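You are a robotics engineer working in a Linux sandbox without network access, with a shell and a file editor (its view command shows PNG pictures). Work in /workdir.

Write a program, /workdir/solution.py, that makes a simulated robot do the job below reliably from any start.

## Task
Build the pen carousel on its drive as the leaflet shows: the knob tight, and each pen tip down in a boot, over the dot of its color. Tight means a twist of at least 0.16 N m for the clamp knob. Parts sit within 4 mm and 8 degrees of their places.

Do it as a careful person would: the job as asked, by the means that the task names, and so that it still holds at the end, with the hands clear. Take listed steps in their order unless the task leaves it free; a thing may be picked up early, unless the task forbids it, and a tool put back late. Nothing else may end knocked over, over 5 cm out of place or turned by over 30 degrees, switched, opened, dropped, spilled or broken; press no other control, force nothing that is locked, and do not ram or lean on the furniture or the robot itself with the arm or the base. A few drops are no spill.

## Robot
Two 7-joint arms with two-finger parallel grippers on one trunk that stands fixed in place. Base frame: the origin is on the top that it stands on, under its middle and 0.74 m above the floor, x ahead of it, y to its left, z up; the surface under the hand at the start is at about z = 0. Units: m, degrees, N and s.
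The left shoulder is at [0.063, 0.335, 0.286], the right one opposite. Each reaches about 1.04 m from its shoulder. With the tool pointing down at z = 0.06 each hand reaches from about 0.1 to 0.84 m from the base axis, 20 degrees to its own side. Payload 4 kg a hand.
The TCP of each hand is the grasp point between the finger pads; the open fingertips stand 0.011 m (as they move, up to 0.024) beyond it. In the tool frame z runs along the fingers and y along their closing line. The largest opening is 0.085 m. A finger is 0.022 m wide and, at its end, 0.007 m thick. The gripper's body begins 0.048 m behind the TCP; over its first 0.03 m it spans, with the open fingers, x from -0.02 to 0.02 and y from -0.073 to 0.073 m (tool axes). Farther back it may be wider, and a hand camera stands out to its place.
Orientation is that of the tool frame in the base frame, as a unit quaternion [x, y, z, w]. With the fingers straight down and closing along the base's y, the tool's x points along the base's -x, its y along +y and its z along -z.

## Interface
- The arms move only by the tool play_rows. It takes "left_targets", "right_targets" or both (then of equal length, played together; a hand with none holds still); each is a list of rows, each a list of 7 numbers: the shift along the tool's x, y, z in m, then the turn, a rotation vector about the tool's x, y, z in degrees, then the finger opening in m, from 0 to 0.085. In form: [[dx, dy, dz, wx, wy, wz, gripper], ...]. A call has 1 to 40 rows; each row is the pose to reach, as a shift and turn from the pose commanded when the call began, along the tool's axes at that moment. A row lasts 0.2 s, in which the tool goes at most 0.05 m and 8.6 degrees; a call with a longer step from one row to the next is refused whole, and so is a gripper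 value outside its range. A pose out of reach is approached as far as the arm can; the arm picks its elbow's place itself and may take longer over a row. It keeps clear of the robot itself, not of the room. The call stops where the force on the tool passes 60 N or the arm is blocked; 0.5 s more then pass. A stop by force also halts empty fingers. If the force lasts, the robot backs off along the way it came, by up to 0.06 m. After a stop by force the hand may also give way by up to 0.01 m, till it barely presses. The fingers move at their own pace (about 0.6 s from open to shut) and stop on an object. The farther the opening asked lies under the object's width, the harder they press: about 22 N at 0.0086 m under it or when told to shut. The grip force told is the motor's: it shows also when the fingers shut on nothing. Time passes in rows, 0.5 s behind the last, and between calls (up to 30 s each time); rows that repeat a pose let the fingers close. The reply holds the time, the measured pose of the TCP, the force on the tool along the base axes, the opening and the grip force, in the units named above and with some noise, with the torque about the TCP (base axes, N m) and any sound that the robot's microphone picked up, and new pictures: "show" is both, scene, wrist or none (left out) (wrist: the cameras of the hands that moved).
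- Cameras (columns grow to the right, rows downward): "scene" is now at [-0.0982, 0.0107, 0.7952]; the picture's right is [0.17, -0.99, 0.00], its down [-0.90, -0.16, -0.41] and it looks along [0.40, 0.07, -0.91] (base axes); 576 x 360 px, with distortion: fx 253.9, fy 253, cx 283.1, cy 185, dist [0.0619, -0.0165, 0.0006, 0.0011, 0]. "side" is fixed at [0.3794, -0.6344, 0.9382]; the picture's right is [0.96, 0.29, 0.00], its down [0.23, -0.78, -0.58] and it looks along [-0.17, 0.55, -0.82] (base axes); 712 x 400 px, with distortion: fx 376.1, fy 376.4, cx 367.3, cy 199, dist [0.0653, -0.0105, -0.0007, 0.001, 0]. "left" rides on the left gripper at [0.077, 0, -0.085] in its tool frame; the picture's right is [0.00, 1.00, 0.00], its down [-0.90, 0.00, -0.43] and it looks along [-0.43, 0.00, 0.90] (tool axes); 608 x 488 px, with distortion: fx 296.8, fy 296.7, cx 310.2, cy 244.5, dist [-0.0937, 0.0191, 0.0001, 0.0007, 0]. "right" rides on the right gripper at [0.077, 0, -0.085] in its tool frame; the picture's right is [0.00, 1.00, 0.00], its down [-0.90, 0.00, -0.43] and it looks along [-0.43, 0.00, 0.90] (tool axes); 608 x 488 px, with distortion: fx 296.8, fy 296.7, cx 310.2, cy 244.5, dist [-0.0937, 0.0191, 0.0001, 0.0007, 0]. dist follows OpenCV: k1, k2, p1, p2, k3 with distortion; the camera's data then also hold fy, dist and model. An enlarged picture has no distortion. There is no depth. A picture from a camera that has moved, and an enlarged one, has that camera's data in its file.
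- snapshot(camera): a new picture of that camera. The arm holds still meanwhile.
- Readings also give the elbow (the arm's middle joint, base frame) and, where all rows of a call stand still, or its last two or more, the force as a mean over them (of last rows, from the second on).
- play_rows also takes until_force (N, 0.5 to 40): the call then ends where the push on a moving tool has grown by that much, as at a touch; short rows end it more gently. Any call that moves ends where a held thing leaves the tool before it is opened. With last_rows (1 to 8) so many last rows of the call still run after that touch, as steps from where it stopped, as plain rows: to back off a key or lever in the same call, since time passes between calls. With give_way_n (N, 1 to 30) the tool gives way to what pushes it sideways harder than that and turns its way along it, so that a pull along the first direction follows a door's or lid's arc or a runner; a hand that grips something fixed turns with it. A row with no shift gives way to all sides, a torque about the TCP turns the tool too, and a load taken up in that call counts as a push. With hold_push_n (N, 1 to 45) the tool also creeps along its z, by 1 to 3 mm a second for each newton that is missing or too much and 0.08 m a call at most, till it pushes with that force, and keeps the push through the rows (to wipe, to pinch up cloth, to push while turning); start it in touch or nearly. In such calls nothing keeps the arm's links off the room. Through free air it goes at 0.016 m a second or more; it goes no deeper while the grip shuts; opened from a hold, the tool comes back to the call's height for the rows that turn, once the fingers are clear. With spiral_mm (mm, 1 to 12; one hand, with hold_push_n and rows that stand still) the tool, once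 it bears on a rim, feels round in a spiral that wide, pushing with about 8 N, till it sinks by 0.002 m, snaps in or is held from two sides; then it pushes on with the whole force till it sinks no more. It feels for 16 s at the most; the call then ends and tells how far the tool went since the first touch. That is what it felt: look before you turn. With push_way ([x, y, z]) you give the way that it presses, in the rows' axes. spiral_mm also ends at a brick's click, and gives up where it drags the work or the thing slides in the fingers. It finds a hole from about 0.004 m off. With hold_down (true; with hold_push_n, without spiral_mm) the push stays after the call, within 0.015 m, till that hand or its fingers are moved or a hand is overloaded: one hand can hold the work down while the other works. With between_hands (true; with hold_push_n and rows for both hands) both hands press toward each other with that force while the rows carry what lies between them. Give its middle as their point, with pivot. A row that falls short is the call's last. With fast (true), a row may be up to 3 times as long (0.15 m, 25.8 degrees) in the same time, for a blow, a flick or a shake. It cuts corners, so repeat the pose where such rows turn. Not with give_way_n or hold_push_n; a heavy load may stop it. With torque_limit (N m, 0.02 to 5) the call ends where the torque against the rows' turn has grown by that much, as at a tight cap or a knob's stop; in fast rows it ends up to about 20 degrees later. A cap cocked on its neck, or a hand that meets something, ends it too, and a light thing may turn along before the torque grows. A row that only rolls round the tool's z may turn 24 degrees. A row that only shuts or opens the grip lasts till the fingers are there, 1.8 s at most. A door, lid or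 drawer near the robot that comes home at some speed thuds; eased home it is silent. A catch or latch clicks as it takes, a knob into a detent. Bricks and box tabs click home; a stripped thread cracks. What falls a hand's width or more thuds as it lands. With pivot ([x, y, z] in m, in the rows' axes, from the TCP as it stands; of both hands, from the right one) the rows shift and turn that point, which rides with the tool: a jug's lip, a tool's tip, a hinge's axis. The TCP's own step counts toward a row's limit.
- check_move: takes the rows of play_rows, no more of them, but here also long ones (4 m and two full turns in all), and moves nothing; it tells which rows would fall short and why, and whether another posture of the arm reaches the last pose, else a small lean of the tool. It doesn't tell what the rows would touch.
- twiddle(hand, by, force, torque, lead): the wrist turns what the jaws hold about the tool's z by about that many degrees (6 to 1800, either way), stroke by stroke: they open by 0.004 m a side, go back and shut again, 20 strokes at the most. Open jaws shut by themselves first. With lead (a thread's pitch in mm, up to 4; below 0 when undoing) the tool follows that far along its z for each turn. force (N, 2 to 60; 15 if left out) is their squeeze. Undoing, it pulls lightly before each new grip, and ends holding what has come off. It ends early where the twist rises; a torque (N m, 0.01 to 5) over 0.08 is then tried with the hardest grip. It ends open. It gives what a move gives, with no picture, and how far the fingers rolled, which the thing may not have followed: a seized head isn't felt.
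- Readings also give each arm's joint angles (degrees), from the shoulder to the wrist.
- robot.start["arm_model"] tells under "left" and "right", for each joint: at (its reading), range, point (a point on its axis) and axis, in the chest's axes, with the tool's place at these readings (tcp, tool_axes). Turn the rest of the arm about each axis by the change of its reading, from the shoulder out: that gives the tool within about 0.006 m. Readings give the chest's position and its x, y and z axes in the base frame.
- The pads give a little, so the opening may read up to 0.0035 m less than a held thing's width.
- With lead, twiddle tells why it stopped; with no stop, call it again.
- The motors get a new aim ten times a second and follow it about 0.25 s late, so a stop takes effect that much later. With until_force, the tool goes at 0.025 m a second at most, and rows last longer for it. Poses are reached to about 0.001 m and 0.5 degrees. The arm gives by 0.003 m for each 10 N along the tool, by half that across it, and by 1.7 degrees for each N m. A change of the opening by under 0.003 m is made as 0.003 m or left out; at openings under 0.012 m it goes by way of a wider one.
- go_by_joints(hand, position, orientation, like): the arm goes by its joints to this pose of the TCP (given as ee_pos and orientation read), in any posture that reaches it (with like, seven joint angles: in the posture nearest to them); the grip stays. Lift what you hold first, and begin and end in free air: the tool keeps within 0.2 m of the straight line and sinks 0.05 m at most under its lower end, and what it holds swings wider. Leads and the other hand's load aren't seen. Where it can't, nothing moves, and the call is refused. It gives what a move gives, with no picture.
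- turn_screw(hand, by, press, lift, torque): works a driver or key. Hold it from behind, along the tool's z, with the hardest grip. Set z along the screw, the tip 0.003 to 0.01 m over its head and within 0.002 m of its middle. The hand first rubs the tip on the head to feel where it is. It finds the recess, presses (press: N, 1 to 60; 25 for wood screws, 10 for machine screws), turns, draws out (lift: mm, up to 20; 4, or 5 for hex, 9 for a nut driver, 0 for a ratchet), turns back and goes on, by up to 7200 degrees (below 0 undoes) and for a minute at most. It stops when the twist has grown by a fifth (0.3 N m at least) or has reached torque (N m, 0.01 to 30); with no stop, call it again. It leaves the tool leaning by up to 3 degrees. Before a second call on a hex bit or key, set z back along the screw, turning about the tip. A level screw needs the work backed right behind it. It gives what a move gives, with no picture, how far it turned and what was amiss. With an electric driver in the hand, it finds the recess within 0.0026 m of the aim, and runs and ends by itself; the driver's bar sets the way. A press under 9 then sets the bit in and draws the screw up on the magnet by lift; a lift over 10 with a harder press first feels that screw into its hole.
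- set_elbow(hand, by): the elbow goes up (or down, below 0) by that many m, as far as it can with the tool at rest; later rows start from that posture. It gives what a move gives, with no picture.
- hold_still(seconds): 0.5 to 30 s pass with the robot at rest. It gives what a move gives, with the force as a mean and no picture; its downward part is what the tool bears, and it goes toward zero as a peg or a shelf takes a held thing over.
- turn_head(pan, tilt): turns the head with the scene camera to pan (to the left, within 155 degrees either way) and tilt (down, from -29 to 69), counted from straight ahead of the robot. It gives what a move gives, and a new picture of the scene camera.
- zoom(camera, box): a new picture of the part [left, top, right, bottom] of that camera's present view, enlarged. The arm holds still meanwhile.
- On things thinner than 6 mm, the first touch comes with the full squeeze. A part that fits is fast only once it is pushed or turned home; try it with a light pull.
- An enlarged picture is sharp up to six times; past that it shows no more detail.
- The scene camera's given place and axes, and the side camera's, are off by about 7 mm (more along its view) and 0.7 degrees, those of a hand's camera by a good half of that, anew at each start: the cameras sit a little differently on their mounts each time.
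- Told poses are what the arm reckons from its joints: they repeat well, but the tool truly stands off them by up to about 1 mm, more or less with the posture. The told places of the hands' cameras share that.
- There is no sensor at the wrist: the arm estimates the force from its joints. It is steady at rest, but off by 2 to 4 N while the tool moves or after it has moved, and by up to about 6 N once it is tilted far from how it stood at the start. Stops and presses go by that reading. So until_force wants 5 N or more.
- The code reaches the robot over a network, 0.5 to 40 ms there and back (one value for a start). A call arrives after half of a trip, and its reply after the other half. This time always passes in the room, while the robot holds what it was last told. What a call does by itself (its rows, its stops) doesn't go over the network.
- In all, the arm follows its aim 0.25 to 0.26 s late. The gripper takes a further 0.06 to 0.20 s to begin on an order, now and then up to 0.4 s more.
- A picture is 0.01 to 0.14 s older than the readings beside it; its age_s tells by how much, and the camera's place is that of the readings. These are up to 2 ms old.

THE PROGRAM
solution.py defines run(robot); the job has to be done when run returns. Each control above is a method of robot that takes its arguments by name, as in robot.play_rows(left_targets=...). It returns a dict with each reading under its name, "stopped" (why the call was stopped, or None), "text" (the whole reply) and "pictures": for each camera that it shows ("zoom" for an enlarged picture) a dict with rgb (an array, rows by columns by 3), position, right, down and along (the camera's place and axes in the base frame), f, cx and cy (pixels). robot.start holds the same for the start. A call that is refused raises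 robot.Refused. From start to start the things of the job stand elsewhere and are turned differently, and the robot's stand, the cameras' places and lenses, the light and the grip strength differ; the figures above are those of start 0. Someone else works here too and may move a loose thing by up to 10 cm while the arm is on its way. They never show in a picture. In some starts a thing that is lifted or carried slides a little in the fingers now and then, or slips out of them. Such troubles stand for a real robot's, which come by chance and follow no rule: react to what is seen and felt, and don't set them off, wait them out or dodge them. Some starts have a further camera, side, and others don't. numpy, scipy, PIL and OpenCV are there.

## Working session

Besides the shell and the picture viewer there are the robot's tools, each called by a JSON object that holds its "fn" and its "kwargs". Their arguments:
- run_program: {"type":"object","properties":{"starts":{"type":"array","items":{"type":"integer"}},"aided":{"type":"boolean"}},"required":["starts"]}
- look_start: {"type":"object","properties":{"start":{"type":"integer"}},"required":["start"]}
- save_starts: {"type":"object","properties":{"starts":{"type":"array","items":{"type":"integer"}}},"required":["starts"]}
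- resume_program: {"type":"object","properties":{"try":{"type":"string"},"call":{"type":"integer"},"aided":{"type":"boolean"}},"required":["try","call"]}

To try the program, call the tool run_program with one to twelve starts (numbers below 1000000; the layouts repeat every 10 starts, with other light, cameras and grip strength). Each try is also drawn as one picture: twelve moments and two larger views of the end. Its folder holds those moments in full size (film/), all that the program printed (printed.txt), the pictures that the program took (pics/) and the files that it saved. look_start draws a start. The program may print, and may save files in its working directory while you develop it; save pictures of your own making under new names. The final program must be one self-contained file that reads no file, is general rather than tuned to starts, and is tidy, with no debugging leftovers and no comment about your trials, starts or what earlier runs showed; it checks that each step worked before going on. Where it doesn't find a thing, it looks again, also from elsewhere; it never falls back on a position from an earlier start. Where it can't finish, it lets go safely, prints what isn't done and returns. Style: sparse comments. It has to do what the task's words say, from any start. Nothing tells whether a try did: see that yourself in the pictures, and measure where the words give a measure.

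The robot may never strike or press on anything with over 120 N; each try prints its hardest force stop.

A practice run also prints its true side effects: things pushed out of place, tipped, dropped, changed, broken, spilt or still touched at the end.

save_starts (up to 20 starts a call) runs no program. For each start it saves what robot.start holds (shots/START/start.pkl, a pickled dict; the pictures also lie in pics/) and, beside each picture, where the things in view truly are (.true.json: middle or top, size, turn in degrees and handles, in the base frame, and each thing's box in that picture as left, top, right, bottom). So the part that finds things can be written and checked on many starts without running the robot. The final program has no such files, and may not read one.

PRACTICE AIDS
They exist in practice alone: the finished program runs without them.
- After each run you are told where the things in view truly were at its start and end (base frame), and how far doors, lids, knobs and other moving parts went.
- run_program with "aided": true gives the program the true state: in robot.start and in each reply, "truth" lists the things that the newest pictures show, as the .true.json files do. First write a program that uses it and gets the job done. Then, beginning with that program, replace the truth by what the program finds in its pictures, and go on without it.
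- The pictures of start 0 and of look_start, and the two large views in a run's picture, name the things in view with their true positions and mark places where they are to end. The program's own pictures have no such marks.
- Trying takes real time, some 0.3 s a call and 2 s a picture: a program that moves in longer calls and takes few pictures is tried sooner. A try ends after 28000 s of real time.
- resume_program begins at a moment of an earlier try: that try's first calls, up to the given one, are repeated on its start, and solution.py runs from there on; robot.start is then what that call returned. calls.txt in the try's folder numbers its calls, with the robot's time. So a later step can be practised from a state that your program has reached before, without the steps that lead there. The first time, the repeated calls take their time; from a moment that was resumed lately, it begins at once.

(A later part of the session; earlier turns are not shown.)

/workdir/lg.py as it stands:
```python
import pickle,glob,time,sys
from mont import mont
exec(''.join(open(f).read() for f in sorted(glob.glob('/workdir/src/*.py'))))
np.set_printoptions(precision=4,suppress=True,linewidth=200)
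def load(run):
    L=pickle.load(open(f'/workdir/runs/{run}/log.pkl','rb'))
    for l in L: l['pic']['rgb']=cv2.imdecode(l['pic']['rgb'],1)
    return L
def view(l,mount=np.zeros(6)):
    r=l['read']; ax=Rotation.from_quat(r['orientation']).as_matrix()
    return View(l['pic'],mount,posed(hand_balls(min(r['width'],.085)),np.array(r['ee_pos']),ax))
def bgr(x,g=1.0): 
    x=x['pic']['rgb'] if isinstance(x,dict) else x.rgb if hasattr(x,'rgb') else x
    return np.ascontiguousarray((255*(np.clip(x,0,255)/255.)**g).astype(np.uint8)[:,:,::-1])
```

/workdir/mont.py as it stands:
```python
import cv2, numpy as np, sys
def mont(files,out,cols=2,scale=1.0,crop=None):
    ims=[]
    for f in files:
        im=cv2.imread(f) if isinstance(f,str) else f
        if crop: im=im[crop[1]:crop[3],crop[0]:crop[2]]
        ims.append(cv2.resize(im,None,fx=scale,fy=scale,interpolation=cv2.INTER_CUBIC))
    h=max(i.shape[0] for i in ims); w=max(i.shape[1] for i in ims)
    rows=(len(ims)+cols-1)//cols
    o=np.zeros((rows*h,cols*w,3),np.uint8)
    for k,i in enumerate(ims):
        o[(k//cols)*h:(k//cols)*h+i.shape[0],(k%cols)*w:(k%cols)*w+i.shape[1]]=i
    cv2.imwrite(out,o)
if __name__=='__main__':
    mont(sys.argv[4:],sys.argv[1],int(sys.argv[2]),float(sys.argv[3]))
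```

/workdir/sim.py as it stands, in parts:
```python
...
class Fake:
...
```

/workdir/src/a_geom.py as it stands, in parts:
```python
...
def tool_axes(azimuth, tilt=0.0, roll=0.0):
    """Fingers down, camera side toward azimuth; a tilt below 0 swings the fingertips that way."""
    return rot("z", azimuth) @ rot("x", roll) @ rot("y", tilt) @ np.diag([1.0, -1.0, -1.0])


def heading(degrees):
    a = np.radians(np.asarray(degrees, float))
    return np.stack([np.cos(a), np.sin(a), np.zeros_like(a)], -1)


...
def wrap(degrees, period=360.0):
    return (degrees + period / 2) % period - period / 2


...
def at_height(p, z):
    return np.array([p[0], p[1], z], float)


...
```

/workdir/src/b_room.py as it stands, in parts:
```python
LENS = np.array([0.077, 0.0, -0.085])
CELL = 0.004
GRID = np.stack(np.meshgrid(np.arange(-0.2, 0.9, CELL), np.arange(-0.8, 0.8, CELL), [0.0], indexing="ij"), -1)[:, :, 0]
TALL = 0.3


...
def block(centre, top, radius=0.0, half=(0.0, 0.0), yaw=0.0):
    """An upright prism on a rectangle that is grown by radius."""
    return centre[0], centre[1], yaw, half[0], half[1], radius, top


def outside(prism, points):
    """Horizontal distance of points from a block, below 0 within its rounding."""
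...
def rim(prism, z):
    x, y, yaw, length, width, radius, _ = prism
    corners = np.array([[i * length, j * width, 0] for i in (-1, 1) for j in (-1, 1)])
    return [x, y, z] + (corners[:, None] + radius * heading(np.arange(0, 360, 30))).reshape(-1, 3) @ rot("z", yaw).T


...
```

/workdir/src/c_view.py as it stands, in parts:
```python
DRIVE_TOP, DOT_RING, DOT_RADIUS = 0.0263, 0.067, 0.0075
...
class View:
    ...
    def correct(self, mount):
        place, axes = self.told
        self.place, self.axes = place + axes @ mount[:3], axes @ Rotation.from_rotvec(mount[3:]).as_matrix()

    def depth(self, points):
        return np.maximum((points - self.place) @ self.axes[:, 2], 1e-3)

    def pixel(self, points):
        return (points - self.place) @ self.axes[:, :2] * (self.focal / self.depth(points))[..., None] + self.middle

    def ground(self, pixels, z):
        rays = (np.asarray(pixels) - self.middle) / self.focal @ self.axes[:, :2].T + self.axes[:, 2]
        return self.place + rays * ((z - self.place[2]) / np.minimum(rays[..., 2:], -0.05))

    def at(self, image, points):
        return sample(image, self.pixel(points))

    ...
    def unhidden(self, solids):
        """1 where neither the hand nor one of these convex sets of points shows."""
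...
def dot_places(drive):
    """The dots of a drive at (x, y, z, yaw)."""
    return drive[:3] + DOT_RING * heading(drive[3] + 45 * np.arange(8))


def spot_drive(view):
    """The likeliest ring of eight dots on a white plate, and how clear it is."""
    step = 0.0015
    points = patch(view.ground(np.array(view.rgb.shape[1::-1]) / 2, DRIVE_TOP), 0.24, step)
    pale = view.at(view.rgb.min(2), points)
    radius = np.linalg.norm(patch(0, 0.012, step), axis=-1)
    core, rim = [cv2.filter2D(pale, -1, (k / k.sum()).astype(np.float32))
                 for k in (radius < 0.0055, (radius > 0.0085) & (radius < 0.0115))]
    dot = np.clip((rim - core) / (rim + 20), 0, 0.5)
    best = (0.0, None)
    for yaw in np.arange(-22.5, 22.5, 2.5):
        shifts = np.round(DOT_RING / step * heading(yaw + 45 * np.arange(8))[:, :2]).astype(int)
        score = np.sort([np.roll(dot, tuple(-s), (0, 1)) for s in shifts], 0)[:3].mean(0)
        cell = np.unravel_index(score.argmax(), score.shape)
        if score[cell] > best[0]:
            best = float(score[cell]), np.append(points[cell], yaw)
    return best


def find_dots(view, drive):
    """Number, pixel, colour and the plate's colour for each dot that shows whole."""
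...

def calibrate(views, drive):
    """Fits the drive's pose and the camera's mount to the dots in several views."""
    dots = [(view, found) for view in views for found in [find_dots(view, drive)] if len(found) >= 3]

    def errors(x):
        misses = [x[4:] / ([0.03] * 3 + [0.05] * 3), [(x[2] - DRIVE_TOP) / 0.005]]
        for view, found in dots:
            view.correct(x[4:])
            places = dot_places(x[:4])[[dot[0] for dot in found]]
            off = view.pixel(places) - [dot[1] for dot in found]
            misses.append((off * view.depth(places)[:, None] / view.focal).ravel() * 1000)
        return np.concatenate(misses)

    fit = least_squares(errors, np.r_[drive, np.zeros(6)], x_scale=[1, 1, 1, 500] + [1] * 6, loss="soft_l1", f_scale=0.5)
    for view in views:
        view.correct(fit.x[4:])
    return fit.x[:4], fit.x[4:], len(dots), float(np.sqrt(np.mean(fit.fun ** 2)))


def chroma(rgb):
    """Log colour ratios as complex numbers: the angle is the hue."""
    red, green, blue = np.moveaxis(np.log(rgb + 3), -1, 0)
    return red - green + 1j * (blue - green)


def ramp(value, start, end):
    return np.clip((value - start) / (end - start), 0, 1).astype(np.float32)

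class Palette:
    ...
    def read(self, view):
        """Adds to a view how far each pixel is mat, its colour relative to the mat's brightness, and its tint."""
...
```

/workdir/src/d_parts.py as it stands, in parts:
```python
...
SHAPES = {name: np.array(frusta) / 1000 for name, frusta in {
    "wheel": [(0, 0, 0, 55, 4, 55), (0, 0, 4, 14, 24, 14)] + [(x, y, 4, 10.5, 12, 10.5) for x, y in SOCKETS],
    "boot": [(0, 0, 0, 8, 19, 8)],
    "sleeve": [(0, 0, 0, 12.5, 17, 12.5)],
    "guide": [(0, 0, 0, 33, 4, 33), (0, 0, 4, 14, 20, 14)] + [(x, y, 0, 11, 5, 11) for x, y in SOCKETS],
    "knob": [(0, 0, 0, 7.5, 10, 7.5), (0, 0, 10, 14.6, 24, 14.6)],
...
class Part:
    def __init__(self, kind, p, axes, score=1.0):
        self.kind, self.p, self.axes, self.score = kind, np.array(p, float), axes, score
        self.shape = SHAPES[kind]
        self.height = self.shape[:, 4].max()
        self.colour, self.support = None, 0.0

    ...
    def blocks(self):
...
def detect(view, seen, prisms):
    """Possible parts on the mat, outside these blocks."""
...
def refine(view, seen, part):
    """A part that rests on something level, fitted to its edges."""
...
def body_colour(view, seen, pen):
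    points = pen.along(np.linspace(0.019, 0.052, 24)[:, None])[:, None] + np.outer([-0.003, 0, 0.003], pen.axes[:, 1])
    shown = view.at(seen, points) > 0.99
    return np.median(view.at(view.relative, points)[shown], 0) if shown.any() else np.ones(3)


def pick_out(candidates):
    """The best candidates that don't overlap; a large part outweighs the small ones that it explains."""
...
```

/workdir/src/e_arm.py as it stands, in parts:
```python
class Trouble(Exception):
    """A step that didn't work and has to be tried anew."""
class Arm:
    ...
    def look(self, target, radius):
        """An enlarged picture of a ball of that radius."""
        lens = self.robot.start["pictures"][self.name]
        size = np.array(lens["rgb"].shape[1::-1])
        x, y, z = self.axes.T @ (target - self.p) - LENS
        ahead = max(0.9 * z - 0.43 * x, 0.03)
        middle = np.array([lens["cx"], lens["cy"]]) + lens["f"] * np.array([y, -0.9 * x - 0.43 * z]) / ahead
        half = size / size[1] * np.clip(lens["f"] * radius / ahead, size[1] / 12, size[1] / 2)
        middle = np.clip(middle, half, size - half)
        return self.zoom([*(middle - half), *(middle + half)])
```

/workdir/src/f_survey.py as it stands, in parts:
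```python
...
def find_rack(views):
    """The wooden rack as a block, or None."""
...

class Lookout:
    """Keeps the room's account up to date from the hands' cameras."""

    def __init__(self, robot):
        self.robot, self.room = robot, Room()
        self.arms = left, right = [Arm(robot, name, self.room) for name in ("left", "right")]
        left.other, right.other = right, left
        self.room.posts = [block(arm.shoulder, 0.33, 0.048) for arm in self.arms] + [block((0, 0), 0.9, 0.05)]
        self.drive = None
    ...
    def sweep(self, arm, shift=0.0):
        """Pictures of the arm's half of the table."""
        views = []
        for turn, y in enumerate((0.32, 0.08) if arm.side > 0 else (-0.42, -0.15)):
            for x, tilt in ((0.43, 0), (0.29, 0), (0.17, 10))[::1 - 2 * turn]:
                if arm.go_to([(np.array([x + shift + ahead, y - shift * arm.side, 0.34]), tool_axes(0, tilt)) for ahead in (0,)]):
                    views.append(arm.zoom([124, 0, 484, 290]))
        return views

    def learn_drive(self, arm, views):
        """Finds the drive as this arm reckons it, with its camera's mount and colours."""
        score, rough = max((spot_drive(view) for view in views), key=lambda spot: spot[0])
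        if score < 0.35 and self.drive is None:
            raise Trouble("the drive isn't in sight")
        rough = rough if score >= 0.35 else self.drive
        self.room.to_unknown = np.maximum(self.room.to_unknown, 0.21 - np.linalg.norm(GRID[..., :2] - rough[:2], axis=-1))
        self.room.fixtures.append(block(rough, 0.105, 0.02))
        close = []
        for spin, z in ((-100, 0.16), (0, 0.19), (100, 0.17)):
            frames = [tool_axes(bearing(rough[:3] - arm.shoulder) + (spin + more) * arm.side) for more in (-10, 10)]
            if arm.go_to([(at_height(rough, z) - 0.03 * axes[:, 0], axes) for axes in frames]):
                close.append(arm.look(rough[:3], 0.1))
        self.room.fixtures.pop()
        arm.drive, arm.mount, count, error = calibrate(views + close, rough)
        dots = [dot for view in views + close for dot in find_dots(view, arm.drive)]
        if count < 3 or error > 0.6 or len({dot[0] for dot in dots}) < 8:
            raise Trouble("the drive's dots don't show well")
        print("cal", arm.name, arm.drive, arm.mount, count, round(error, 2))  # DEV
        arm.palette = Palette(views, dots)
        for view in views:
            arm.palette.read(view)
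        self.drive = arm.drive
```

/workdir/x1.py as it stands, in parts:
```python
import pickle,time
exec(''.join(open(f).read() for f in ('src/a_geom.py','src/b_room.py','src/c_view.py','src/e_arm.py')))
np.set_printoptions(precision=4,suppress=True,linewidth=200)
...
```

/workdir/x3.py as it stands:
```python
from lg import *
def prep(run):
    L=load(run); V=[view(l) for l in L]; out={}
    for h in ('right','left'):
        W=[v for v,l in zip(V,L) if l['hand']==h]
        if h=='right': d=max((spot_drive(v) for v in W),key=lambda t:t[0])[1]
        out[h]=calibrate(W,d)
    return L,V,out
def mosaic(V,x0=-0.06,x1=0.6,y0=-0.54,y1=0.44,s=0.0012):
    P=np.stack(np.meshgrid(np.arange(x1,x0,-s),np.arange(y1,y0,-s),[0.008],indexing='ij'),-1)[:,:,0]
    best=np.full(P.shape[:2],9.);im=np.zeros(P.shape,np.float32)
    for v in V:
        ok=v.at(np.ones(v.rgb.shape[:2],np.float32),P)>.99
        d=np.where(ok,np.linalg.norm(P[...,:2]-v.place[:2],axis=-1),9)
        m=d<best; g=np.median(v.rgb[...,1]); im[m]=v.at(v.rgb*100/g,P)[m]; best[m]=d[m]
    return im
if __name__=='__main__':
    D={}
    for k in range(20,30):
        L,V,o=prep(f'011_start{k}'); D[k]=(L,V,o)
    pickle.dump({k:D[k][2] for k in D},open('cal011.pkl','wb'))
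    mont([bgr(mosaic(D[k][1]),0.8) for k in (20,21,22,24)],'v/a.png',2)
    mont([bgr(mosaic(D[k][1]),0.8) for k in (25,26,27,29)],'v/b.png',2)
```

{"fn": "run_program", "kwargs": {"starts": [30,31,32,35,36,37,39], "aided": true}}

```text
start 30: the program ran to its end; ended at 88 s after 41 calls; force stops 0; side effects: none; picture: runs/012_start30/film.png
truly, at the start (base frame, m): carousel wheel middle [0.402, 0.28, 0.012], turned -96.0 degrees; rubber boot middle [0.392, -0.106, 0.01], turned -179.0 degrees; rubber boot middle [0.278, 0.223, 0.01], turned 129.0 degrees; rubber boot middle [0.204, 0.172, 0.01], turned 59.0 degrees; rubber boot middle [0.088, 0.145, 0.01], turned 167.0 degrees; rubber boot middle [0.504, -0.044, 0.01], turned -12.0 degrees; rubber boot middle [0.363, 0.143, 0.01], turned -75.0 degrees; rubber boot middle [0.26, 0.283, 0.01], turned -19.0 degrees; rubber boot middle [0.205, 0.334, 0.01], turned 7.0 degrees; spacer sleeve middle [0.408, -0.165, 0.009], turned -179.0 degrees; pen guide middle [0.502, -0.292, 0.01], turned 74.0 degrees; black plotter pen middle [0.303, -0.112, 0.007], turned -82.0 degrees; red plotter pen middle [0.095, -0.148, 0.008], turned 164.0 degrees; green plotter pen middle [0.293, -0.089, 0.007], turned -123.0 degrees; blue plotter pen middle [0.215, 0.068, 0.008], turned 151.0 degrees; purple plotter pen middle [0.141, 0.033, 0.008], turned 95.0 degrees
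truly, at the end (base frame, m): carousel wheel middle [0.402, 0.28, 0.012], turned -96.0 degrees; rubber boot middle [0.392, -0.106, 0.01], turned -179.0 degrees; rubber boot middle [0.278, 0.223, 0.01], turned 129.0 degrees; rubber boot middle [0.204, 0.172, 0.01], turned 59.0 degrees; rubber boot middle [0.088, 0.145, 0.01], turned 167.0 degrees; rubber boot middle [0.504, -0.044, 0.01], turned -12.0 degrees; rubber boot middle [0.363, 0.143, 0.01], turned -75.0 degrees; rubber boot middle [0.26, 0.283, 0.01], turned -19.0 degrees; rubber boot middle [0.205, 0.334, 0.01], turned 7.0 degrees; spacer sleeve middle [0.408, -0.165, 0.009], turned -179.0 degrees; pen guide middle [0.502, -0.292, 0.01], turned 74.0 degrees; black plotter pen middle [0.303, -0.112, 0.007], turned -82.0 degrees; red plotter pen middle [0.095, -0.148, 0.008], turned 164.0 degrees; green plotter pen middle [0.293, -0.089, 0.007], turned -123.0 degrees; blue plotter pen middle [0.215, 0.068, 0.008], turned 151.0 degrees; purple plotter pen middle [0.141, 0.033, 0.008], turned 95.0 degrees
cal right [ 0.3171  0.0253  0.0263 -0.0195] [-0.0013 -0.0014  0.0131 -0.0043  0.0016 -0.0027] 5 0.15
cal left [ 0.3166  0.0247  0.0272 -0.0036] [-0.0005  0.0036 -0.0037 -0.0021 -0.0022 -0.0029] 7 0.11

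start 31: the program ran to its end; ended at 87 s after 40 calls; force stops 0; side effects: none; picture: runs/012_start31/film.png
truly, at the start (base frame, m): carousel wheel middle [0.416, 0.243, 0.012], turned -17.0 degrees; rubber boot middle [0.169, 0.156, 0.01], turned -105.0 degrees; rubber boot middle [0.112, 0.211, 0.01], turned -127.0 degrees; rubber boot middle [0.383, 0.049, 0.01], turned 162.0 degrees; rubber boot middle [0.209, 0.309, 0.01], turned 144.0 degrees; rubber boot middle [0.281, -0.126, 0.01], turned 162.0 degrees; rubber boot middle [0.358, 0.393, 0.01], turned 50.0 degrees; rubber boot middle [0.244, 0.217, 0.01], turned 157.0 degrees; rubber boot middle [0.111, 0.066, 0.01], turned -14.0 degrees; spacer sleeve middle [0.411, 0.005, 0.009], turned -43.0 degrees; pen guide middle [0.238, -0.403, 0.01], turned 131.0 degrees; black plotter pen middle [0.155, -0.094, 0.008], turned 88.0 degrees; red plotter pen middle [0.319, -0.243, 0.008], turned -88.0 degrees; green plotter pen middle [0.012, -0.219, 0.008], turned 154.0 degrees; blue plotter pen middle [0.401, -0.041, 0.008], turned -98.0 degrees; purple plotter pen middle [0.289, -0.188, 0.008], turned -59.0 degrees
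truly, at the end (base frame, m): carousel wheel middle [0.416, 0.243, 0.012], turned -17.0 degrees; rubber boot middle [0.169, 0.156, 0.01], turned -105.0 degrees; rubber boot middle [0.112, 0.211, 0.01], turned -127.0 degrees; rubber boot middle [0.383, 0.049, 0.01], turned 162.0 degrees; rubber boot middle [0.209, 0.309, 0.01], turned 144.0 degrees; rubber boot middle [0.281, -0.126, 0.01], turned 162.0 degrees; rubber boot middle [0.358, 0.393, 0.01], turned 50.0 degrees; rubber boot middle [0.244, 0.217, 0.01], turned 157.0 degrees; rubber boot middle [0.111, 0.066, 0.01], turned -14.0 degrees; spacer sleeve middle [0.411, 0.005, 0.009], turned -43.0 degrees; pen guide middle [0.238, -0.403, 0.01], turned 131.0 degrees; black plotter pen middle [0.155, -0.094, 0.008], turned 88.0 degrees; red plotter pen middle [0.319, -0.243, 0.008], turned -88.0 degrees; green plotter pen middle [0.012, -0.219, 0.008], turned 154.0 degrees; blue plotter pen middle [0.401, -0.041, 0.008], turned -98.0 degrees; purple plotter pen middle [0.289, -0.188, 0.008], turned -59.0 degrees
cal right [ 0.2662  0.0285  0.03   -0.0072] [-0.0024 -0.001   0.0032  0.0028  0.0058  0.0022] 4 0.2
cal left [0.267  0.0249 0.0277 0.126 ] [ 0.004  -0.0004 -0.0093 -0.0083  0.0007 -0.0031] 6 0.13

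start 32: the program ran to its end; ended at 89 s after 40 calls; force stops 0; side effects: none; picture: runs/012_start32/film.png
truly, at the start (base frame, m): carousel wheel middle [0.418, 0.095, 0.012], turned 53.0 degrees; rubber boot middle [0.321, 0.219, 0.01], turned -48.0 degrees; rubber boot middle [0.466, -0.138, 0.01], turned -119.0 degrees; rubber boot middle [0.12, 0.231, 0.01], turned 18.0 degrees; rubber boot middle [0.131, 0.032, 0.01], turned -72.0 degrees; rubber boot middle [0.362, 0.27, 0.01], turned -86.0 degrees; rubber boot middle [0.185, -0.185, 0.01], turned 38.0 degrees; rubber boot middle [0.216, 0.107, 0.01], turned -110.0 degrees; rubber boot middle [0.21, 0.048, 0.01], turned -127.0 degrees; spacer sleeve middle [0.018, -0.201, 0.009], turned 18.0 degrees; pen guide middle [0.321, -0.263, 0.01], turned -179.0 degrees; black plotter pen middle [0.37, -0.159, 0.008], turned -32.0 degrees; red plotter pen middle [0.405, -0.083, 0.008], turned -122.0 degrees; green plotter pen middle [0.176, -0.099, 0.008], turned -15.0 degrees; blue plotter pen middle [0.387, -0.358, 0.008], turned -118.0 degrees; purple plotter pen middle [0.342, -0.447, 0.008], turned 165.0 degrees
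truly, at the end (base frame, m): carousel wheel middle [0.418, 0.095, 0.012], turned 53.0 degrees; rubber boot middle [0.321, 0.219, 0.01], turned -48.0 degrees; rubber boot middle [0.466, -0.138, 0.01], turned -119.0 degrees; rubber boot middle [0.12, 0.231, 0.01], turned 18.0 degrees; rubber boot middle [0.131, 0.032, 0.01], turned -72.0 degrees; rubber boot middle [0.362, 0.27, 0.01], turned -86.0 degrees; rubber boot middle [0.185, -0.185, 0.01], turned 38.0 degrees; rubber boot middle [0.216, 0.107, 0.01], turned -110.0 degrees; rubber boot middle [0.21, 0.048, 0.01], turned -127.0 degrees; spacer sleeve middle [0.018, -0.201, 0.009], turned 18.0 degrees; pen guide middle [0.321, -0.263, 0.01], turned -179.0 degrees; black plotter pen middle [0.37, -0.159, 0.008], turned -32.0 degrees; red plotter pen middle [0.405, -0.083, 0.008], turned -122.0 degrees; green plotter pen middle [0.176, -0.099, 0.008], turned -15.0 degrees; blue plotter pen middle [0.387, -0.358, 0.008], turned -118.0 degrees; purple plotter pen middle [0.342, -0.447, 0.008], turned 165.0 degrees
cal right [ 0.266  -0.0746  0.0272  0.0047] [ 0.0016  0.0003 -0.0062  0.0007 -0.0023 -0.0026] 6 0.09
cal left [ 0.2658 -0.0766  0.0275 -0.1399] [-0.0035 -0.0013 -0.0043  0.0011 -0.0023 -0.0053] 5 0.07

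start 35: the program ran to its end; ended at 88 s after 41 calls; force stops 0; side effects: none; picture: runs/012_start35/film.png
truly, at the start (base frame, m): carousel wheel middle [0.341, 0.339, 0.012], turned -149.0 degrees; rubber boot middle [0.452, 0.002, 0.01], turned 173.0 degrees; rubber boot middle [0.459, 0.09, 0.01], turned 163.0 degrees; rubber boot middle [0.168, 0.005, 0.01], turned -9.0 degrees; rubber boot middle [0.386, 0.098, 0.01], turned 28.0 degrees; rubber boot middle [0.292, 0.111, 0.01], turned 165.0 degrees; rubber boot middle [0.522, -0.039, 0.01], turned 159.0 degrees; rubber boot middle [0.435, -0.039, 0.01], turned 3.0 degrees; rubber boot middle [0.149, 0.223, 0.01], turned 70.0 degrees; spacer sleeve middle [0.199, -0.166, 0.009], turned 119.0 degrees; pen guide middle [0.403, -0.289, 0.01], turned -28.0 degrees; black plotter pen middle [0.391, -0.174, 0.008], turned 132.0 degrees; red plotter pen middle [0.209, -0.317, 0.008], turned 8.0 degrees; green plotter pen middle [0.122, -0.02, 0.008], turned -15.0 degrees; blue plotter pen middle [0.134, -0.231, 0.008], turned -35.0 degrees; purple plotter pen middle [0.43, -0.43, 0.008], turned -147.0 degrees
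truly, at the end (base frame, m): carousel wheel middle [0.341, 0.339, 0.012], turned -149.0 degrees; rubber boot middle [0.452, 0.002, 0.01], turned 173.0 degrees; rubber boot middle [0.459, 0.09, 0.01], turned 163.0 degrees; rubber boot middle [0.168, 0.005, 0.01], turned -9.0 degrees; rubber boot middle [0.386, 0.098, 0.01], turned 28.0 degrees; rubber boot middle [0.292, 0.111, 0.01], turned 165.0 degrees; rubber boot middle [0.522, -0.039, 0.01], turned 159.0 degrees; rubber boot middle [0.435, -0.039, 0.01], turned 3.0 degrees; rubber boot middle [0.149, 0.223, 0.01], turned 70.0 degrees; spacer sleeve middle [0.199, -0.166, 0.009], turned 119.0 degrees; pen guide middle [0.403, -0.289, 0.01], turned -28.0 degrees; black plotter pen middle [0.391, -0.174, 0.008], turned 132.0 degrees; red plotter pen middle [0.209, -0.317, 0.008], turned 8.0 degrees; green plotter pen middle [0.122, -0.02, 0.008], turned -15.0 degrees; blue plotter pen middle [0.134, -0.231, 0.008], turned -35.0 degrees; purple plotter pen middle [0.43, -0.43, 0.008], turned -147.0 degrees
cal right [ 0.3176 -0.0252  0.0278  0.0385] [-0.0005  0.0019 -0.0031 -0.0038  0.0053 -0.0131] 6 0.16
cal left [ 0.3164 -0.0256  0.0278 -0.0568] [-0.0001  0.0015 -0.0012 -0.0091  0.0047  0.0047] 5 0.1

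start 36: the program crashed; ended at 82 s after 39 calls; force stops 0; side effects: none; picture: runs/012_start36/film.png
truly, at the start (base frame, m): carousel wheel middle [0.072, 0.164, 0.012], turned -149.0 degrees; rubber boot middle [0.477, -0.162, 0.01], turned 3.0 degrees; rubber boot middle [0.336, 0.13, 0.01], turned 59.0 degrees; rubber boot middle [0.455, 0.221, 0.01], turned 32.0 degrees; rubber boot middle [0.415, 0.115, 0.01], turned 111.0 degrees; rubber boot middle [0.339, -0.295, 0.01], turned -8.0 degrees; rubber boot middle [0.252, 0.111, 0.01], turned -81.0 degrees; rubber boot middle [0.238, 0.172, 0.01], turned -88.0 degrees; rubber boot middle [0.198, -0.013, 0.01], turned -164.0 degrees; spacer sleeve middle [0.382, 0.011, 0.009], turned -56.0 degrees; pen guide middle [0.407, -0.461, 0.01], turned 65.0 degrees; black plotter pen middle [0.336, -0.248, 0.008], turned -73.0 degrees; red plotter pen middle [0.462, -0.091, 0.008], turned 71.0 degrees; green plotter pen middle [0.223, -0.488, 0.007], turned -92.0 degrees; blue plotter pen middle [0.203, 0.039, 0.008], turned 44.0 degrees; purple plotter pen middle [0.479, -0.275, 0.008], turned -28.0 degrees
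truly, at the end (base frame, m): carousel wheel middle [0.072, 0.164, 0.012], turned -149.0 degrees; rubber boot middle [0.477, -0.162, 0.01], turned 3.0 degrees; rubber boot middle [0.336, 0.13, 0.01], turned 59.0 degrees; rubber boot middle [0.455, 0.221, 0.01], turned 32.0 degrees; rubber boot middle [0.415, 0.115, 0.01], turned 111.0 degrees; rubber boot middle [0.339, -0.295, 0.01], turned -8.0 degrees; rubber boot middle [0.252, 0.111, 0.01], turned -81.0 degrees; rubber boot middle [0.238, 0.172, 0.01], turned -88.0 degrees; rubber boot middle [0.198, -0.013, 0.01], turned -164.0 degrees; spacer sleeve middle [0.382, 0.011, 0.009], turned -56.0 degrees; pen guide middle [0.407, -0.461, 0.01], turned 65.0 degrees; black plotter pen middle [0.336, -0.248, 0.008], turned -73.0 degrees; red plotter pen middle [0.462, -0.091, 0.008], turned 71.0 degrees; green plotter pen middle [0.223, -0.488, 0.007], turned -92.0 degrees; blue plotter pen middle [0.203, 0.039, 0.008], turned 44.0 degrees; purple plotter pen middle [0.479, -0.275, 0.008], turned -28.0 degrees
cal right [ 0.3151 -0.1248  0.0331 -0.0865] [ 0.0026  0.0006 -0.0057 -0.004   0.0033  0.0081] 7 0.2
Traceback (most recent call last):
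  File "solution.py", line 921, in run
    job.learn_drive(arm, job.sweep(arm)); job.park(arm)
    ~~~~~~~~~~~~~~~^^^^^^^^^^^^^^^^^^^^^
  File "solution.py", line 872, in learn_drive
    raise Trouble("the drive's dots don't show well")
<run_path>.Trouble: the drive's dots don't show well

start 37: the program ran to its end; ended at 90 s after 40 calls; force stops 0; side effects: none; picture: runs/012_start37/film.png
truly, at the start (base frame, m): carousel wheel middle [0.399, 0.086, 0.012], turned -165.0 degrees; rubber boot middle [0.253, 0.246, 0.01], turned 8.0 degrees; rubber boot middle [0.475, -0.06, 0.01], turned -89.0 degrees; rubber boot middle [0.235, 0.048, 0.01], turned 130.0 degrees; rubber boot middle [0.127, 0.039, 0.01], turned -14.0 degrees; rubber boot middle [0.415, -0.202, 0.01], turned 59.0 degrees; rubber boot middle [0.446, -0.022, 0.01], turned 20.0 degrees; rubber boot middle [0.305, 0.194, 0.01], turned -176.0 degrees; rubber boot middle [0.439, 0.222, 0.01], turned 179.0 degrees; spacer sleeve middle [0.345, -0.203, 0.009], turned 18.0 degrees; pen guide middle [0.348, -0.295, 0.01], turned 179.0 degrees; black plotter pen middle [0.379, -0.068, 0.008], turned 50.0 degrees; red plotter pen middle [0.135, -0.159, 0.008], turned 90.0 degrees; green plotter pen middle [0.124, -0.046, 0.008], turned 124.0 degrees; blue plotter pen middle [0.018, -0.103, 0.008], turned -58.0 degrees; purple plotter pen middle [0.184, -0.422, 0.007], turned 90.0 degrees
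truly, at the end (base frame, m): carousel wheel middle [0.399, 0.086, 0.012], turned -165.0 degrees; rubber boot middle [0.253, 0.246, 0.01], turned 8.0 degrees; rubber boot middle [0.475, -0.06, 0.01], turned -89.0 degrees; rubber boot middle [0.235, 0.048, 0.01], turned 130.0 degrees; rubber boot middle [0.127, 0.039, 0.01], turned -14.0 degrees; rubber boot middle [0.415, -0.202, 0.01], turned 59.0 degrees; rubber boot middle [0.446, -0.022, 0.01], turned 20.0 degrees; rubber boot middle [0.305, 0.194, 0.01], turned -176.0 degrees; rubber boot middle [0.439, 0.222, 0.01], turned 179.0 degrees; spacer sleeve middle [0.345, -0.203, 0.009], turned 18.0 degrees; pen guide middle [0.348, -0.295, 0.01], turned 179.0 degrees; black plotter pen middle [0.379, -0.068, 0.008], turned 50.0 degrees; red plotter pen middle [0.135, -0.159, 0.008], turned 90.0 degrees; green plotter pen middle [0.124, -0.046, 0.008], turned 124.0 degrees; blue plotter pen middle [0.018, -0.103, 0.008], turned -58.0 degrees; purple plotter pen middle [0.184, -0.422, 0.007], turned 90.0 degrees
cal right [ 0.2653 -0.0755  0.0286 -0.0025] [-0.0034  0.0062 -0.0007 -0.0086  0.0037 -0.0006] 5 0.11
cal left [ 0.2639 -0.0711  0.0257  0.0785] [-0.0023 -0.0051 -0.0035 -0.0007 -0.0015 -0.0019] 4 0.12

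start 39: the program ran to its end; ended at 86 s after 40 calls; force stops 0; side effects: none; picture: runs/012_start39/film.png
truly, at the start (base frame, m): carousel wheel middle [0.466, 0.274, 0.012], turned -86.0 degrees; rubber boot middle [0.253, 0.186, 0.01], turned -47.0 degrees; rubber boot middle [0.433, 0.078, 0.01], turned -55.0 degrees; rubber boot middle [0.353, 0.104, 0.01], turned 38.0 degrees; rubber boot middle [0.295, 0.3, 0.01], turned 9.0 degrees; rubber boot middle [0.287, -0.126, 0.01], turned 14.0 degrees; rubber boot middle [0.358, -0.177, 0.01], turned -98.0 degrees; rubber boot middle [0.213, 0.114, 0.01], turned -35.0 degrees; rubber boot middle [0.201, 0.016, 0.01], turned 41.0 degrees; spacer sleeve middle [0.42, 0.157, 0.009], turned -129.0 degrees; pen guide middle [0.452, -0.418, 0.01], turned -63.0 degrees; black plotter pen middle [0.212, -0.374, 0.008], turned -74.0 degrees; red plotter pen middle [0.374, -0.124, 0.008], turned 52.0 degrees; green plotter pen middle [0.409, -0.073, 0.008], turned 154.0 degrees; blue plotter pen middle [0.481, -0.131, 0.008], turned -21.0 degrees; purple plotter pen middle [0.136, -0.219, 0.008], turned -90.0 degrees
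truly, at the end (base frame, m): carousel wheel middle [0.466, 0.274, 0.012], turned -86.0 degrees; rubber boot middle [0.253, 0.186, 0.01], turned -47.0 degrees; rubber boot middle [0.433, 0.078, 0.01], turned -55.0 degrees; rubber boot middle [0.353, 0.104, 0.01], turned 38.0 degrees; rubber boot middle [0.295, 0.3, 0.01], turned 9.0 degrees; rubber boot middle [0.287, -0.126, 0.01], turned 14.0 degrees; rubber boot middle [0.358, -0.177, 0.01], turned -98.0 degrees; rubber boot middle [0.213, 0.114, 0.01], turned -35.0 degrees; rubber boot middle [0.201, 0.016, 0.01], turned 41.0 degrees; spacer sleeve middle [0.42, 0.157, 0.009], turned -129.0 degrees; pen guide middle [0.452, -0.418, 0.01], turned -63.0 degrees; black plotter pen middle [0.212, -0.374, 0.008], turned -74.0 degrees; red plotter pen middle [0.374, -0.124, 0.008], turned 52.0 degrees; green plotter pen middle [0.409, -0.073, 0.008], turned 154.0 degrees; blue plotter pen middle [0.481, -0.131, 0.008], turned -21.0 degrees; purple plotter pen middle [0.136, -0.219, 0.008], turned -90.0 degrees
cal right [ 0.3236 -0.0267  0.0288  0.0865] [-0.0014 -0.0104 -0.0172  0.0011  0.0002  0.0006] 3 0.18
cal left [ 0.3166 -0.0255  0.0288 -0.013 ] [ 0.0011  0.0028  0.0046 -0.0061  0.0004  0.002 ] 5 0.09
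```

```bash
cd /workdir && python3 - <<'EOF'
from lg import *
ims=[]
for k,d in ((36,[.3167,-.125,.0263,0]),(39,[.3167,-.025,.0263,0]),(31,[.2667,.025,.0263,0])):
    L=load(f'012_start{k}'); print(k,[(l['hand'][0],len(find_dots(view(l),np.array(d))),round(l['pic']['f'])) for l in L])
    for l in L:
        if abs(l['pic']['f']-456)>3:
            v=view(l); im=bgr(v)
            for u in v.pixel(dot_places(np.array(d))): cv2.circle(im,tuple(u.astype(int).tolist()),3,(255,255,0),-1)
            for q in find_dots(v,np.array(d)): cv2.circle(im,tuple(q[1].astype(int).tolist()),25,(255,0,255),2)
            ims.append(im)
mont(ims[:12],'v/a.png',6,.45)
EOF
sed -n 14,22p runs/012_start39/trace.txt | cut -c1-120
```

```text
36 [('r', 0, 456), ('r', 0, 456), ('r', 0, 456), ('r', 3, 456), ('r', 8, 456), ('r', 8, 456), ('r', 8, 490), ('r', 8, 559), ('r', 8, 514), ('l', 0, 456), ('l', 0, 456), ('l', 0, 456), ('l', 0, 456), ('l', 0, 456), ('l', 0, 456), ('l', 5, 476), ('l', 4, 542), ('l', 3, 499)]
39 [('r', 0, 456), ('r', 0, 456), ('r', 0, 456), ('r', 0, 456), ('r', 0, 456), ('r', 0, 456), ('r', 5, 490), ('r', 3, 557), ('r', 0, 512), ('l', 0, 456), ('l', 0, 456), ('l', 0, 456), ('l', 3, 456), ('l', 8, 456), ('l', 8, 456), ('l', 8, 490), ('l', 8, 558), ('l', 8, 514)]
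31 [('r', 0, 456), ('r', 0, 456), ('r', 0, 456), ('r', 3, 456), ('r', 2, 456), ('r', 0, 456), ('r', 8, 490), ('r', 8, 560), ('r', 8, 514), ('l', 0, 456), ('l', 0, 456), ('l', 0, 456), ('l', 5, 456), ('l', 8, 456), ('l', 3, 456), ('l', 8, 490), ('l', 8, 558), ('l', 8, 514)]
14 zoom r [124, 0, 484, 290] # 5
15 go_b r 33+7.7 [ 0.3296 -0.0505  0.1596] q [ 45  22  -1 110   1  49  94] F [-1.6, -1.1, -0.2] w 0.0852 0.0   
16 zoom r [140, 37, 482, 311] # 6
17 go_b r 38+5.0 [ 0.2917 -0.0576  0.1894] q [ 50  15   1 113   0  52  12] F [-0.2, -2.6, -0.2] w 0.0852 0.0   
18 zoom r [159, 44, 462, 288] # 7
19 go_b r 44+6.0 [ 0.2831 -0.0117  0.17  ] q [ 56  20   1 109  -1  50 -94] F [-0.9, -0.6, 0.3] w 0.0852 0.1   
20 zoom r [146, 39, 474, 301] # 8
21 go_b r 51+7.0 [ 0.3606 -0.4502  0.4002] q [-12   1  11  88   0  91  22] F [-0.5, -0.4, 0.3] w 0.0852 0.1   
22 go_b l 52+1.3 [0.4298 0.3196 0.3399] q [ 1  8  0 91  0 81 -2] F [-0.1, 1.4, 2.7] w 0.0852 0.1   
```

View /workdir/v/a.png

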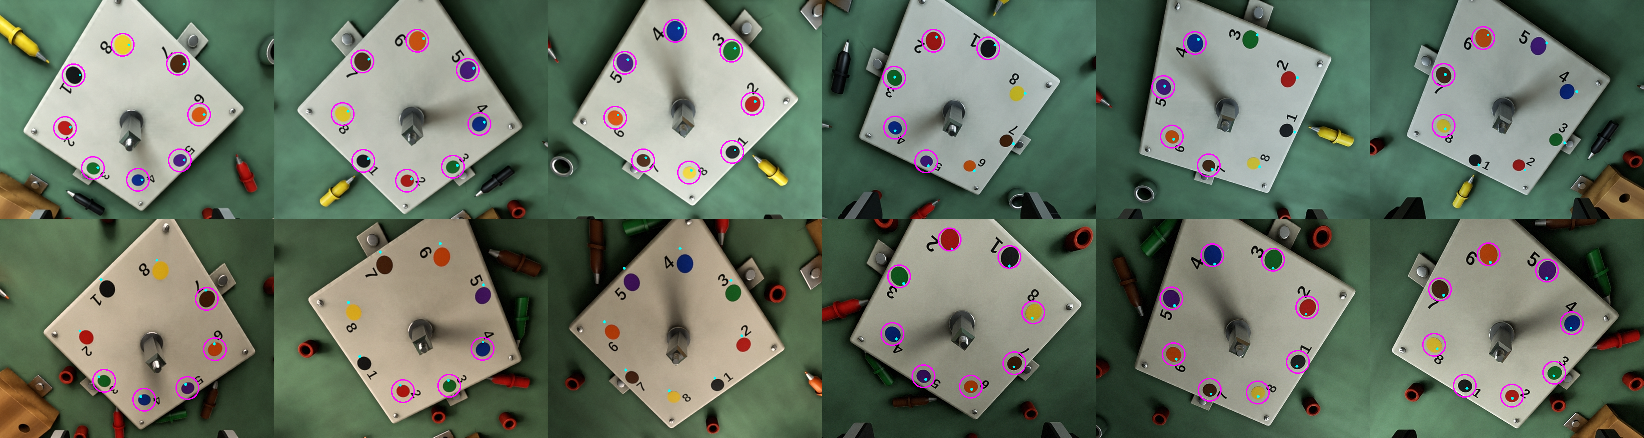

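```bash
cd /workdir && python3 - <<'EOF'
s=open('src/c_view.py').read()
a=s.index('def calibrate('); b=s.index('def chroma(')
s=s[:a]+'''def calibrate(views, drive):
    """Fits the drive's pose and the camera's mount to the dots in several views; also gives these and the error."""
    def pose(x):
        return np.array([x[0], x[1], DRIVE_TOP, x[2]])

    def errors(x):
        misses = [x[3:] / 0.08]
        for view, found in dots:
            view.correct(x[3:])
            places = dot_places(pose(x))[[dot[0] for dot in found]]
            off = view.pixel(places) - [dot[1] for dot in found]
            misses.append((off * view.depth(places)[:, None] / view.focal).ravel() * 1000)
        return np.concatenate(misses)

    x = np.r_[drive[[0, 1, 3]], np.zeros(6)]
    guesses = [np.append(spot[:3], x[2] + wrap(spot[3] - x[2], 45)) if score > 0.25 else drive
               for score, spot in map(spot_drive, views)]
    for _ in range(2):
        dots = [(view, found) for view, found in zip(views, map(find_dots, views, guesses)) if len(found) >= 4]
        fit = least_squares(errors, x, x_scale=[1, 1, 500] + [1] * 6, loss="soft_l1", f_scale=0.5)
        x, guesses = fit.x, [pose(fit.x)] * len(views)
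        for view in views:
            view.correct(x[3:])
    return pose(x), x[3:], [dot for _, found in dots for dot in found], float(np.sqrt(np.mean(fit.fun ** 2)))


'''+s[b:]
s=s.replace("DRIVE_TOP), 0.24, step)","DRIVE_TOP), min(0.24, 110 / view.focal), step)")
open('src/c_view.py','w').write(s)
s=open('src/e_arm.py').read()
s=s.replace('''        x, y, z = self.axes.T @ (target - self.p) - LENS
        ahead = max(0.9 * z - 0.43 * x, 0.03)
        middle = np.array([lens["cx"], lens["cy"]]) + lens["f"] * np.array([y, -0.9 * x - 0.43 * z]) / ahead
''','''        sight = LENS_AXES @ (self.axes.T @ (target - self.p) - LENS) - self.mount[:3]
        ahead = max(sight[2], 0.03)
        middle = np.array([lens["cx"], lens["cy"]]) + lens["f"] * sight[:2] / ahead
''')
open('src/e_arm.py','w').write(s)
s=open('src/b_room.py').read()
s=s.replace('''CELL = 0.004''','''LENS_AXES = np.array([[0, 1, 0], [-0.903, 0, -0.43], [-0.43, 0, 0.903]])
CELL = 0.004''').replace("TALL = 0.3\n","")
open('src/b_room.py','w').write(s)
s=open('src/f_survey.py').read()
s=s.replace('''        arm.drive, arm.mount, count, error = calibrate(views + close, rough)
        dots = [dot for view in views + close for dot in find_dots(view, arm.drive)]
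        if count < 3 or error > 0.6 or len({dot[0] for dot in dots}) < 8:
            raise Trouble("the drive's dots don't show well")
        print("cal", arm.name, arm.drive, arm.mount, count, round(error, 2))  # DEV
''','''        self.calibrate(arm, views, close, rough)

    def calibrate(self, arm, views, close, rough):
        arm.drive, arm.mount, dots, error = calibrate(views + close, rough)
        print("cal", arm.name, arm.drive, arm.mount, len(dots), round(error, 2))  # DEV
        if len(dots) < 18 or error > 0.6 or len({dot[0] for dot in dots}) < 8:
            raise Trouble("the drive's dots don't show well")
''')
s=s.replace('''[(np.array([x + shift + ahead, y - shift * arm.side, 0.34]), tool_axes(0, tilt)) for ahead in (0,)]''','''[(np.array([x + shift, y - shift * arm.side, 0.34]), tool_axes(0, tilt))]''')
s+='''
    def map_room(self, views):
        """Enters the fixtures, the parts and the free ground."""
        room, drive = self.room, self.drive
        room.fixtures = [block(drive, DRIVE_TOP, 0.005, (0.0735, 0.0735), drive[3]), block(drive, 0.102, 0.009)]
        room.fixtures += tabs(drive, drive[3] + 90, 0.0895)
        rack = find_rack(views)
        if rack:
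            room.fixtures += [rack] + tabs(rack, rack[2], 0.1005)
        self.count_parts(views)
        free = sum(view.at(view.mat, GRID) > 0.6 for view in views) > 0
        for prism in room.blocks():
            free |= outside(prism, GRID) < 0.02
        free = ndimage.binary_opening(free, iterations=2)
        room.wall = max(0.5, float(np.median(np.where(free, GRID[..., 1], 0).max(1)[100:150])) - 0.02)
        free |= GRID[..., 0] < 0.12
        labels, _ = ndimage.label(~free)
        free |= np.bincount(labels.ravel())[labels] * CELL ** 2 < 0.003
        room.to_unknown, room.unknown_top = ndimage.distance_transform_edt(free) * CELL, 0.3

    def clear_of_things(self, view):
        """Where the picture can show a part that lies on the mat."""
        solids = [np.vstack([rim(b, 0), rim(b, 0.2)]) for b in self.room.posts]
        solids += [rim(b, b[6]) for b in self.room.fixtures]
        return view.unhidden(solids + [s for part in self.room.parts if part.fitted for s in part.solids()])

    def candidates(self, view):
        seen = self.clear_of_things(view)
        found = detect(view, seen, self.room.posts + [b for b in self.room.fixtures if b[6] > 0.02])
        parts = [refine(view, seen, part) for part in found if part.score > 0.62]
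        for part in parts:
            part.score = (part.score + part.support) / 2 + 0.01 * math.log(view.focal / view.depth(part.p) / 1000)
            if part.kind == "pen":
                part.colour = body_colour(view, seen, part)
        return parts

    def count_parts(self, views):
        self.room.parts = pick_out([part for view in views for part in self.candidates(view)])
'''
s=s.replace('''class Lookout:''','''def tabs(centre, way, reach):
    """The low tabs, with their screws, that hold a fixture down."""
    places = [at_height(centre, 0) + side * reach * heading(way) for side in (-1, 1)]
    return [b for p in places for b in (block(p, 0.003, 0, (0.011, 0.011), way), block(p, 0.006, 0.0045))]


class Lookout:''')
open('src/f_survey.py','w').write(s)
s=open('src/d_parts.py').read()
s=s.replace("self.colour, self.support = None, 0.0","self.colour, self.support, self.fitted = None, 0.0, False")
open('src/d_parts.py','w').write(s)
EOF
cat > x7.py <<'EOF'
from lg import *
from sim import Fake
from x3 import mosaic
def world(run,k):
    L=load(run); job=Lookout(Fake(k%10)); V=[]
    for arm in job.arms[::-1]:
        W=[view(l) for l in L[:18] if l['hand']==arm.name]
        rough=max(map(spot_drive,W[:6]),key=lambda t:t[0]); rough=rough[1] if rough[0]>.35 else job.drive
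        job.calibrate(arm,W[:6],W[6:],rough); V+=W[:6]
    job.map_room(V)
    return L,V,job
def picture(job,V):
    im=bgr(mosaic(V,x0=-.1),.8); px=lambda s:(np.c_[.44-s[:,1],.6-s[:,0]]/.0012).astype(np.int32)
    for p in job.room.parts:
        for s in p.solids(): cv2.polylines(im,[cv2.convexHull(px(s))],True,(0,255,255))
        cv2.putText(im,'%s %.2f'%(p.kind[:2],p.score),(int((.44-p.p[1])/.0012)+12,int((.6-p.p[0])/.0012)),0,.4,(255,255,255))
    for b in job.room.fixtures+job.room.posts: cv2.polylines(im,[cv2.convexHull(px(rim(b,0)))],True,(255,0,255))
    for u in px(GRID[job.room.to_unknown==0][::3]): cv2.circle(im,tuple(u.tolist()),1,(0,0,255),-1)
    return im
if __name__=='__main__':
    ims=[]
    for k in map(int,sys.argv[1:]):
        t=time.time(); L,V,job=world(f'012_start{k}',k); P=job.room.parts
        print(k,round(time.time()-t),round(job.room.wall,2),np.array(job.room.fixtures[6][:3]),{n:' '.join('%.2f/%.1f'%(p.score,p.support) for p in P if p.kind==n) for n in SHAPES})
        ims.append(picture(job,V))
    mont(ims[:4],'v/a.png',2)
EOF
python3 x7.py 30 31 37 39 32 35 36
```

```text
cal right [ 0.3172  0.0252  0.0263 -0.0258] [-0.0014 -0.0013  0.013  -0.0041  0.0019 -0.0024] 39 0.14
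cal left [0.3166 0.0247 0.0263 0.0208] [-0.0006  0.0031 -0.0028 -0.0026 -0.0021 -0.0033] 40 0.09
30 14 0.63 [ 0.2768 -0.2206 89.9831] {'wheel': '0.92/0.8', 'boot': '0.98/1.0 0.97/0.9 0.97/1.0 0.96/0.9 0.96/0.9 0.96/0.9 0.96/0.9 0.91/0.8', 'sleeve': '0.93/0.9', 'guide': '0.84/0.7', 'knob': '0.89/0.8', 'pen': '0.91/0.8 0.89/0.8 0.86/0.8 0.85/0.8 0.85/0.8 0.82/0.8 0.79/0.6 0.72/0.8 0.65/0.6 0.55/0.5'}
cal right [0.2663 0.0257 0.0263 0.0148] [-0.0003 -0.0055  0.0061 -0.0038  0.0076  0.002 ] 37 0.14
cal left [0.2669 0.025  0.0263 0.1416] [ 0.0039 -0.0009 -0.0082 -0.0082  0.0007 -0.0029] 42 0.15
31 14 0.62 [ 0.2254 -0.2195 89.985 ] {'wheel': '0.88/0.8', 'boot': '0.97/0.9 0.95/0.9 0.94/0.9 0.94/0.9 0.93/0.9 0.92/0.9 0.87/0.7 0.84/0.7', 'sleeve': '0.90/0.8', 'guide': '0.82/0.6', 'knob': '0.77/0.7', 'pen': '0.96/0.9 0.88/0.8 0.87/0.8 0.86/0.9 0.84/0.8 0.84/0.9 0.76/0.8 0.64/0.5 0.58/0.5 0.54/0.4'}
cal right [ 0.2655 -0.0754  0.0263  0.0087] [-0.0034  0.0052  0.0013 -0.0081  0.0034 -0.0007] 42 0.16
cal left [ 0.2652 -0.0738  0.0263  0.1238] [ 0.0008 -0.0036 -0.0038  0.0044 -0.0017 -0.0035] 41 0.16
37 13 0.54 [ 0.2242 -0.3204 90.0156] {'wheel': '0.92/0.8', 'boot': '0.99/1.0 0.98/1.0 0.98/1.0 0.97/0.9 0.94/0.9 0.93/0.9 0.93/0.9 0.92/0.9', 'sleeve': '0.95/0.9', 'guide': '0.85/0.7', 'knob': '0.92/0.8', 'pen': '0.95/0.9 0.94/0.9 0.92/0.9 0.91/0.9 0.87/0.7 0.86/0.7 0.84/0.8 0.77/0.7 0.56/0.4 0.54/0.5'}
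cal right [ 0.3154 -0.0241  0.0263  0.2547] [-0.0036 -0.0058 -0.0105 -0.0016 -0.0013 -0.0025] 40 0.1
cal left [ 0.3167 -0.0255  0.0263  0.0649] [ 0.001   0.0014  0.0069 -0.0068  0.0005  0.001 ] 40 0.06
39 13 0.58 [ 0.2761 -0.2706 90.1895] {'wheel': '0.86/0.7', 'boot': '0.99/1.0 0.99/1.0 0.98/1.0 0.97/0.9 0.95/0.9 0.94/0.9 0.94/0.9 0.93/0.9', 'sleeve': '0.92/0.8', 'guide': '0.82/0.6', 'knob': '0.90/0.8', 'pen': '0.95/0.9 0.93/0.9 0.92/0.8 0.89/0.8 0.88/0.8 0.87/0.9 0.87/0.8 0.80/0.8 0.62/0.5 0.56/0.4 0.54/0.4 0.50/0.3'}
cal right [ 0.2661 -0.0746  0.0263  0.0041] [ 0.0016  0.     -0.0055  0.0009 -0.0023 -0.0026] 42 0.1
cal left [ 0.2658 -0.0766  0.0263 -0.1361] [-0.0035 -0.0017 -0.0032  0.0014 -0.0024 -0.0053] 41 0.09
32 13 0.53 [ 0.2258 -0.3187 90.087 ] {'wheel': '0.97/0.9', 'boot': '0.98/1.0 0.98/1.0 0.98/1.0 0.97/0.9 0.97/0.9 0.94/0.9 0.92/0.8 0.92/0.8', 'sleeve': '0.93/0.9', 'guide': '0.82/0.7', 'knob': '0.89/0.8', 'pen': '0.95/0.9 0.92/0.9 0.91/0.8 0.90/0.9 0.87/0.8 0.87/0.8 0.86/0.8 0.82/0.8 0.51/0.4'}
cal right [ 0.3176 -0.0252  0.0263  0.0996] [-0.0004  0.0013 -0.0017 -0.0034  0.0053 -0.0141] 40 0.16
cal left [ 0.3164 -0.0256  0.0263 -0.0968] [-0.0001  0.0009  0.0002 -0.0088  0.0047  0.0056] 40 0.08
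35 13 0.58 [ 0.2773 -0.2708 90.0123] {'wheel': '0.83/0.7', 'boot': '0.99/1.0 0.97/0.9 0.96/0.9 0.95/0.9 0.94/0.9 0.93/0.9 0.92/0.8 0.89/0.8', 'sleeve': '0.92/0.8', 'guide': '0.84/0.7', 'knob': '0.87/0.7', 'pen': '0.91/0.8 0.90/0.8 0.88/0.8 0.87/0.8 0.85/0.7 0.84/0.9 0.75/0.6 0.75/0.7 0.62/0.5 0.55/0.5'}
cal right [ 0.3151 -0.1249  0.0263 -0.0654] [ 0.0027 -0.0024  0.0005 -0.0041  0.0032  0.0078] 44 0.12
cal left [ 0.3165 -0.1243  0.0263 -0.0122] [ 0.0052  0.0021 -0.0154 -0.0133  0.0014 -0.0035] 37 0.15
36 13 0.5 [ 0.2744 -0.3695 89.8832] {'wheel': '0.88/0.8', 'boot': '0.98/1.0 0.98/1.0 0.97/0.9 0.97/0.9 0.96/0.9 0.95/0.9 0.93/0.9 0.93/0.9', 'sleeve': '0.94/0.9', 'guide': '0.82/0.6', 'knob': '0.93/0.9', 'pen': '0.93/0.9 0.91/0.8 0.91/0.9 0.91/0.8 0.90/0.8 0.89/0.8 0.86/0.9 0.78/0.7 0.60/0.5 0.51/0.4'}
```

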